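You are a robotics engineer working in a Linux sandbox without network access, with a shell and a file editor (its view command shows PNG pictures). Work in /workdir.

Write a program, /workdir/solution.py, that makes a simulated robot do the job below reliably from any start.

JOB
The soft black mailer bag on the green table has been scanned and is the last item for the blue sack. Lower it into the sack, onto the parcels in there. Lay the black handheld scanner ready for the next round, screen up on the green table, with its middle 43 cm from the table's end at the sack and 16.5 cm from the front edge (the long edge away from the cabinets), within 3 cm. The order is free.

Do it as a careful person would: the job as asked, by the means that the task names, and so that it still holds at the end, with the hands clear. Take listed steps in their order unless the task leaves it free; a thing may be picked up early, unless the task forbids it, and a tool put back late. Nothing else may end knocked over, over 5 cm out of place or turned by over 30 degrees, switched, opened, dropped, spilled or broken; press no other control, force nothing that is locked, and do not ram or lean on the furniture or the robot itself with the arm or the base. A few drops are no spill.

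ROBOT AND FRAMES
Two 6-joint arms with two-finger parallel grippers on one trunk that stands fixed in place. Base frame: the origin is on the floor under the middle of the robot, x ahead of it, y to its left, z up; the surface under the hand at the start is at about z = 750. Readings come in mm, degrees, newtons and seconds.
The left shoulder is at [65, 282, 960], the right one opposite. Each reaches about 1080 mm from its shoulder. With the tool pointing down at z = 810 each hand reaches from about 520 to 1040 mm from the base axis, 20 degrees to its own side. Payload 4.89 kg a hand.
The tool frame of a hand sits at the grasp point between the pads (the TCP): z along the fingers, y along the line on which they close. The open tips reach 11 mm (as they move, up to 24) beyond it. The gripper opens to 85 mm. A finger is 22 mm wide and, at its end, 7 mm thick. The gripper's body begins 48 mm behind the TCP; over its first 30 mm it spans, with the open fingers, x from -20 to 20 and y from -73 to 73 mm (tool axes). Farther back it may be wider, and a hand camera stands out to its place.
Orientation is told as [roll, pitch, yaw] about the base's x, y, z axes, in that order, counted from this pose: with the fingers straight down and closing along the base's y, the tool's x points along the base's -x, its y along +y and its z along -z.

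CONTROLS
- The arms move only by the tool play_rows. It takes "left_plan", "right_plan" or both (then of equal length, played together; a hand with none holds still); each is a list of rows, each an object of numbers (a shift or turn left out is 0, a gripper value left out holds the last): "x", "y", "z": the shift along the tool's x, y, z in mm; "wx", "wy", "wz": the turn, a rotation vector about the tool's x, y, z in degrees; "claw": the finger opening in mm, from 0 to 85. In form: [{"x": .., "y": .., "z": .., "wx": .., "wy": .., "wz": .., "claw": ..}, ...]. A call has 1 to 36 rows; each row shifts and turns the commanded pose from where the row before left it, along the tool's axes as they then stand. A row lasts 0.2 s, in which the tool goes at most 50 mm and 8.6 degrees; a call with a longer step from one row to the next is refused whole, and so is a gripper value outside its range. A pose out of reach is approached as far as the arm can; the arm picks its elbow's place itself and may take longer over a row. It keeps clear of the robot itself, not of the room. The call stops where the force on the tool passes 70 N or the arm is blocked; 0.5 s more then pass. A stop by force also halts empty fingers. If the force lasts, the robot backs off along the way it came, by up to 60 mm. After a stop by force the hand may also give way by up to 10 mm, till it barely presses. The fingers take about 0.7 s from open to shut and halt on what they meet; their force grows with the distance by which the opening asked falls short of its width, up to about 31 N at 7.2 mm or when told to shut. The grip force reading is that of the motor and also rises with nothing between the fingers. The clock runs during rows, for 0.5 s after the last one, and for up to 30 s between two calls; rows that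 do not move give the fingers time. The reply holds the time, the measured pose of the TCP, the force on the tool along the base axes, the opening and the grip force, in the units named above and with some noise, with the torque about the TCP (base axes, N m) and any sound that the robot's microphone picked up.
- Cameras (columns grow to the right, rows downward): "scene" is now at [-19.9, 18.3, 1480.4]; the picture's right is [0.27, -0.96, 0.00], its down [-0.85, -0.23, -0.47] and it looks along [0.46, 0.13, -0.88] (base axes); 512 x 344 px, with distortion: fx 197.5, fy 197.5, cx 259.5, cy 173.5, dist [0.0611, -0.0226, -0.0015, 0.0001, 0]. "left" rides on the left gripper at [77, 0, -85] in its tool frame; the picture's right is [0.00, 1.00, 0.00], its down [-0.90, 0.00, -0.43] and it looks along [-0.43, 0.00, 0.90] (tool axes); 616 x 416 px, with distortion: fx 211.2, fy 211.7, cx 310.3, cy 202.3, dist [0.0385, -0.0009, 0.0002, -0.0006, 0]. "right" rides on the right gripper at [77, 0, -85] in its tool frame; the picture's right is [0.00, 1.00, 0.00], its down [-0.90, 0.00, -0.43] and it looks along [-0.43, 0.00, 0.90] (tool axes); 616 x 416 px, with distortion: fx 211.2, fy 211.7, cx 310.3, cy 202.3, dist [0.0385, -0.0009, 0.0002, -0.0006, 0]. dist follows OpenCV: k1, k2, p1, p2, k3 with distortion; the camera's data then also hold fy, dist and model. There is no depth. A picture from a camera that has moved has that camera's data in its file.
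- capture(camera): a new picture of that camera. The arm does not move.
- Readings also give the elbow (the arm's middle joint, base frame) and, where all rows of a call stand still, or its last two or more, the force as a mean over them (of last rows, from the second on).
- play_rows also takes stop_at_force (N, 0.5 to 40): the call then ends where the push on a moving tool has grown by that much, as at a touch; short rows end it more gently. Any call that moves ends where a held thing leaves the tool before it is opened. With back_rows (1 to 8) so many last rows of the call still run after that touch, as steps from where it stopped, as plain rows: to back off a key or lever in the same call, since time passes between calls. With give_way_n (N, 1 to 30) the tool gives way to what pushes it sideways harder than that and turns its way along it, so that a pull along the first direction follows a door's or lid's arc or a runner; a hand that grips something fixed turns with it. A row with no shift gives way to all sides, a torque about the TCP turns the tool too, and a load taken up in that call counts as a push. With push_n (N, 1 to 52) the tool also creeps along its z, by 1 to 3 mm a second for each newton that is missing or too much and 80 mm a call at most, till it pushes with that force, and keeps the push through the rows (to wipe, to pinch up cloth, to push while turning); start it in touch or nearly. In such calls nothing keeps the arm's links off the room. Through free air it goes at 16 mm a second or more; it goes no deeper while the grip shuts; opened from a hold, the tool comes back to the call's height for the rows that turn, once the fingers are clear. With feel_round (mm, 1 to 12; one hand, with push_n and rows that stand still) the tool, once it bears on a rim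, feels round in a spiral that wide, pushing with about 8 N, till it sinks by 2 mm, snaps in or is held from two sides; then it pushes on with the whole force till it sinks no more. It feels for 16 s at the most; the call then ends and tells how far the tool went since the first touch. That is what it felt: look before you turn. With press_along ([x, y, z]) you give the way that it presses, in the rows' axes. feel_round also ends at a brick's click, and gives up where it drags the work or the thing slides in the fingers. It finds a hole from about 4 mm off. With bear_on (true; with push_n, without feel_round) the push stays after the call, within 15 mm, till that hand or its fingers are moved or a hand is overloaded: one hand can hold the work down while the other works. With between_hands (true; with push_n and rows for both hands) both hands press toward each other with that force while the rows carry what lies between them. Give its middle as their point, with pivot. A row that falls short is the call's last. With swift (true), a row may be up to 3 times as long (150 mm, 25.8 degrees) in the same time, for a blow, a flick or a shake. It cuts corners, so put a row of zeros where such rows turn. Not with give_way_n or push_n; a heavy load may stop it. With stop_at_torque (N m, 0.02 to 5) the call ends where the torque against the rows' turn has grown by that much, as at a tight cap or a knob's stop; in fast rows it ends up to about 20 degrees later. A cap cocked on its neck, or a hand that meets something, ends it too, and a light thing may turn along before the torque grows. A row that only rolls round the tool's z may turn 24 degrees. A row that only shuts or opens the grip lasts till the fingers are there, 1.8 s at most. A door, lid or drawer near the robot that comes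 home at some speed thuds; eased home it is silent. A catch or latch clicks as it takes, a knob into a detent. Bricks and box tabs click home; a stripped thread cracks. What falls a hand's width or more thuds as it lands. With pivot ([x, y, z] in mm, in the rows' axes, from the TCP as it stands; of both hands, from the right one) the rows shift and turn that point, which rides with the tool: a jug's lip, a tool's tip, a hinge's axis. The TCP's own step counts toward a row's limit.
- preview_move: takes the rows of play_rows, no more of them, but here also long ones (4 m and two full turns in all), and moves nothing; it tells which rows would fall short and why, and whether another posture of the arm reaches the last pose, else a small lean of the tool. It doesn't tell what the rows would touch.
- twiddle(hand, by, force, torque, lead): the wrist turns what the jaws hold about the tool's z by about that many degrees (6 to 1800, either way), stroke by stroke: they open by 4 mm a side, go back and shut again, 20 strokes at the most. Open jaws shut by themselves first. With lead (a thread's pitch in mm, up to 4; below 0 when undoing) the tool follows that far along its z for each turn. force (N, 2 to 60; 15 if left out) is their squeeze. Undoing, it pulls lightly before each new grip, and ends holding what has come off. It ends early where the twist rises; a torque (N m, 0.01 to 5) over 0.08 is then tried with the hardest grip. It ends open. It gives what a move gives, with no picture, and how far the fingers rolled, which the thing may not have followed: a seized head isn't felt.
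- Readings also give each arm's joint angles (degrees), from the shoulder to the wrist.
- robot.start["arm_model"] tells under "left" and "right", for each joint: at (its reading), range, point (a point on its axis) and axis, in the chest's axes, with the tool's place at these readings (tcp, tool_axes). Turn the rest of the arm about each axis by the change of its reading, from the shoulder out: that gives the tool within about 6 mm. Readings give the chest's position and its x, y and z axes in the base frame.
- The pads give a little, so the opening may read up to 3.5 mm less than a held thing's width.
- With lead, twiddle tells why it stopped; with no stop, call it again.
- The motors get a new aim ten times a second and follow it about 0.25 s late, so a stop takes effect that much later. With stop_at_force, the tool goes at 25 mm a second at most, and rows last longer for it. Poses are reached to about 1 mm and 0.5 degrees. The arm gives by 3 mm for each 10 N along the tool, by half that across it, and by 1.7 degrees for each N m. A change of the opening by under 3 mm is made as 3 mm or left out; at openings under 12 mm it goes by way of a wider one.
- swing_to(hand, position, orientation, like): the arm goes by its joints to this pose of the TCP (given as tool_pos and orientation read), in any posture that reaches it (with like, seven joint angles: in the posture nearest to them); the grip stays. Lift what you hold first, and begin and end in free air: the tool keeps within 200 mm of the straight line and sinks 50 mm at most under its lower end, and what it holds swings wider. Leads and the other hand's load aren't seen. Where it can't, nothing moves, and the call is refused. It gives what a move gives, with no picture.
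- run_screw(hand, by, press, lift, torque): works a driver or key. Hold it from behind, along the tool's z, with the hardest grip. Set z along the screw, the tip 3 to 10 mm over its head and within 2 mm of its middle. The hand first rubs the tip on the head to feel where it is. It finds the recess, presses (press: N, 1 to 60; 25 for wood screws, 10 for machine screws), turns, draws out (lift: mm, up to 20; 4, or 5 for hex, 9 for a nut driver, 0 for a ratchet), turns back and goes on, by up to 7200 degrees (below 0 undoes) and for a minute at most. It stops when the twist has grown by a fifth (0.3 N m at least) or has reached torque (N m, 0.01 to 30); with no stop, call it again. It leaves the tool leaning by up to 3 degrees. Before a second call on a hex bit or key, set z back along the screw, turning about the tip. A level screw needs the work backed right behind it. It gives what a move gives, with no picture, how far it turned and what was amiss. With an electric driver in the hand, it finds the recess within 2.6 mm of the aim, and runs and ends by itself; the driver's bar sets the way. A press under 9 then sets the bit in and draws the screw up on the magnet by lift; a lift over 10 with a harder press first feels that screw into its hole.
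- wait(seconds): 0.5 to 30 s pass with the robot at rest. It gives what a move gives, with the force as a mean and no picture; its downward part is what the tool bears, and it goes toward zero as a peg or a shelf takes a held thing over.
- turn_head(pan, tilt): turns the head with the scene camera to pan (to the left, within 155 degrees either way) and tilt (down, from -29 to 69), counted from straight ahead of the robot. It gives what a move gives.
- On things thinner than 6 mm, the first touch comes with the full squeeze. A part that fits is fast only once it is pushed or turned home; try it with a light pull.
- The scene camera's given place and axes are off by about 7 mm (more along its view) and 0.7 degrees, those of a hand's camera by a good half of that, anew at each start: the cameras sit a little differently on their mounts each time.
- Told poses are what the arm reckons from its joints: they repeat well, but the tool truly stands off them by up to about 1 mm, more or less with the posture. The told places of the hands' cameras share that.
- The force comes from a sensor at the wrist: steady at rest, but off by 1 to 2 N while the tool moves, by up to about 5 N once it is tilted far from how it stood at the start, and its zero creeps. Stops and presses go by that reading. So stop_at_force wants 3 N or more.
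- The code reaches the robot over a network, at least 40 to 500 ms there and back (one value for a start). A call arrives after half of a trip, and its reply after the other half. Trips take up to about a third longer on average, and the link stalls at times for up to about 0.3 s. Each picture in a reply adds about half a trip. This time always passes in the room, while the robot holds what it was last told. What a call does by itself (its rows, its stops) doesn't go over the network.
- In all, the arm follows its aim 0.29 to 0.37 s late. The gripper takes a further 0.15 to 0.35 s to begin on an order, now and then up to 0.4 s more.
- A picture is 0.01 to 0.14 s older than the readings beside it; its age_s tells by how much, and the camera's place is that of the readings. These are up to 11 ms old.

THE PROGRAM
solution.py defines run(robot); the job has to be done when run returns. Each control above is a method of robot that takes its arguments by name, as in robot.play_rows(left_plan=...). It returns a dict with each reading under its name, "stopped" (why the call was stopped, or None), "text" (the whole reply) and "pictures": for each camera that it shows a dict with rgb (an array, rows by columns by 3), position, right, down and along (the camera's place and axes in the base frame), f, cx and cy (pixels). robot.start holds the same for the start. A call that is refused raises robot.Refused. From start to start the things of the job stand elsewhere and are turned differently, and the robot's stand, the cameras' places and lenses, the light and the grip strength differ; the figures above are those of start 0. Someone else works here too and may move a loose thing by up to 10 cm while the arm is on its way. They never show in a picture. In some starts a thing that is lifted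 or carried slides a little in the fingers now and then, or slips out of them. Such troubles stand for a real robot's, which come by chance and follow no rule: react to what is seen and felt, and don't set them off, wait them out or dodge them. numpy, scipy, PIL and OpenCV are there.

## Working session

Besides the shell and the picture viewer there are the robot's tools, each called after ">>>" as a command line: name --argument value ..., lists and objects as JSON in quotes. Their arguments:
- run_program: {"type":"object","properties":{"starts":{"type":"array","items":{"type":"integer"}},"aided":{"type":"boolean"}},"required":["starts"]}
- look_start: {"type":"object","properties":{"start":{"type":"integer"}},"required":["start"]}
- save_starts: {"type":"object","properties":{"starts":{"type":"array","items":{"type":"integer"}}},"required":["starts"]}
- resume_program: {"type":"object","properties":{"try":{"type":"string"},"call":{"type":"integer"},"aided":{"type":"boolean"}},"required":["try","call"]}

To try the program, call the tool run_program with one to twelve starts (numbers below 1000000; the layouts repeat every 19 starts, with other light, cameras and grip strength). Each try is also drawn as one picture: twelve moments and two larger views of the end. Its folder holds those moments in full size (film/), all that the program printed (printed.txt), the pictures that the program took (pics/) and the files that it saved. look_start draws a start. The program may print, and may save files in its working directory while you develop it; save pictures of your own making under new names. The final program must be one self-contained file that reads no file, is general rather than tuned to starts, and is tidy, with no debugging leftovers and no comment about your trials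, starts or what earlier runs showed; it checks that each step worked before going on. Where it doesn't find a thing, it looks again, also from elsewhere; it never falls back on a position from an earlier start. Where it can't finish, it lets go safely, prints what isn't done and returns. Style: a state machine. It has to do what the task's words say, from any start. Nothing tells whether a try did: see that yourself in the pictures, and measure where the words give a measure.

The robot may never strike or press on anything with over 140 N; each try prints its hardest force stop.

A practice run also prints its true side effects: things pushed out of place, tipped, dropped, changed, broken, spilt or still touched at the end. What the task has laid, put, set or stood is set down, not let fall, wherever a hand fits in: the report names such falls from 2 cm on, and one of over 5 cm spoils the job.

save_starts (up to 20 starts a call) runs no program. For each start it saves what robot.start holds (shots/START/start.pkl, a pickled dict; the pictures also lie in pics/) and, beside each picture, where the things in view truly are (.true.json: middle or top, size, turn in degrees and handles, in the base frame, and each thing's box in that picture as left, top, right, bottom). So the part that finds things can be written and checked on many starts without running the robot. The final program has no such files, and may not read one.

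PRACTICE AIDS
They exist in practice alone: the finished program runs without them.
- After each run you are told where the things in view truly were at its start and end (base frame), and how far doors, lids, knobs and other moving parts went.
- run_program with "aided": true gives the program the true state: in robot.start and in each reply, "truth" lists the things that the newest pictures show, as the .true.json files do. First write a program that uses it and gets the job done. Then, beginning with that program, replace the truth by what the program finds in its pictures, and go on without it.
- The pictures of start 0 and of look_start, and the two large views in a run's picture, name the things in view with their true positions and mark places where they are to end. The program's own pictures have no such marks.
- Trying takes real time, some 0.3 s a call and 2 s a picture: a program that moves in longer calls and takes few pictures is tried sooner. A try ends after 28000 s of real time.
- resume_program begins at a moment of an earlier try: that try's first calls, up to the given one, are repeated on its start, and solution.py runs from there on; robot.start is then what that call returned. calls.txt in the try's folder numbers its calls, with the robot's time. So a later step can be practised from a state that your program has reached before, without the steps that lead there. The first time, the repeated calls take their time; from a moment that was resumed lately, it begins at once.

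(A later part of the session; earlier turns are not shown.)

View /workdir/dev/sack_sheet.png

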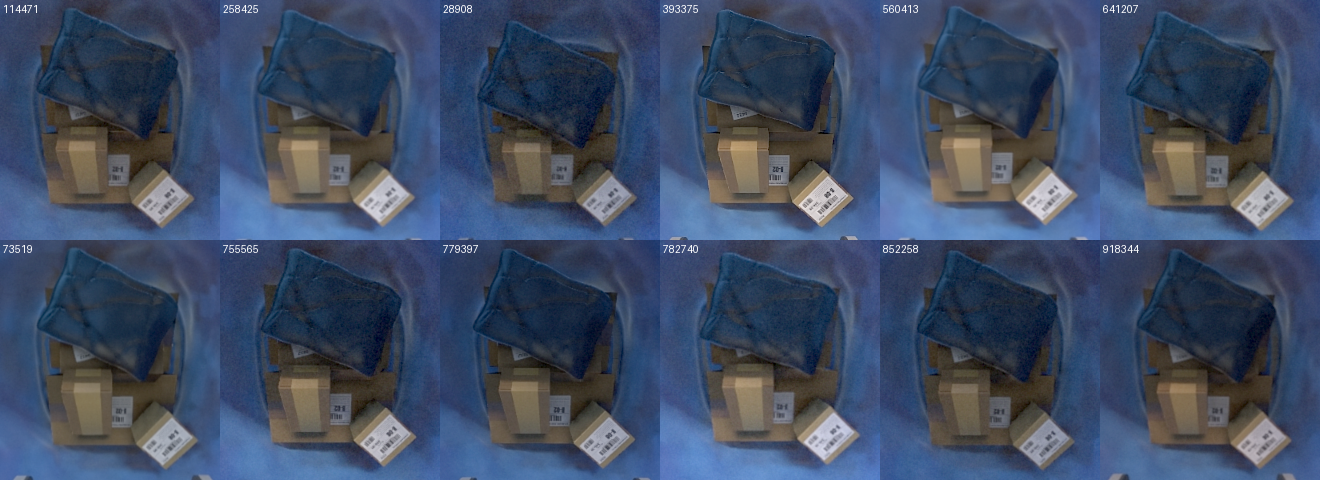

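View /workdir/runs/062_start28908/film.png

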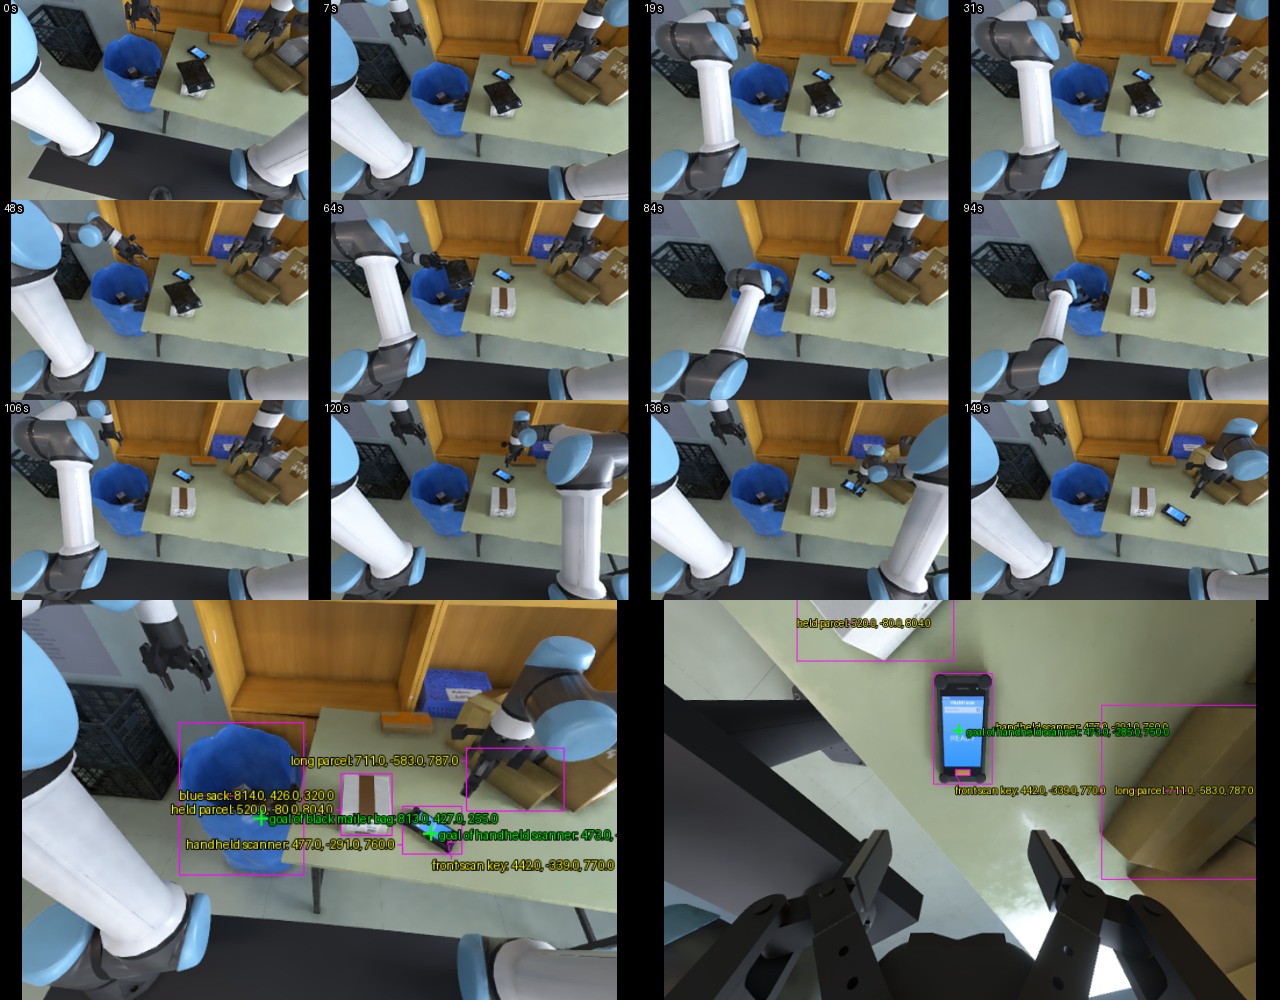

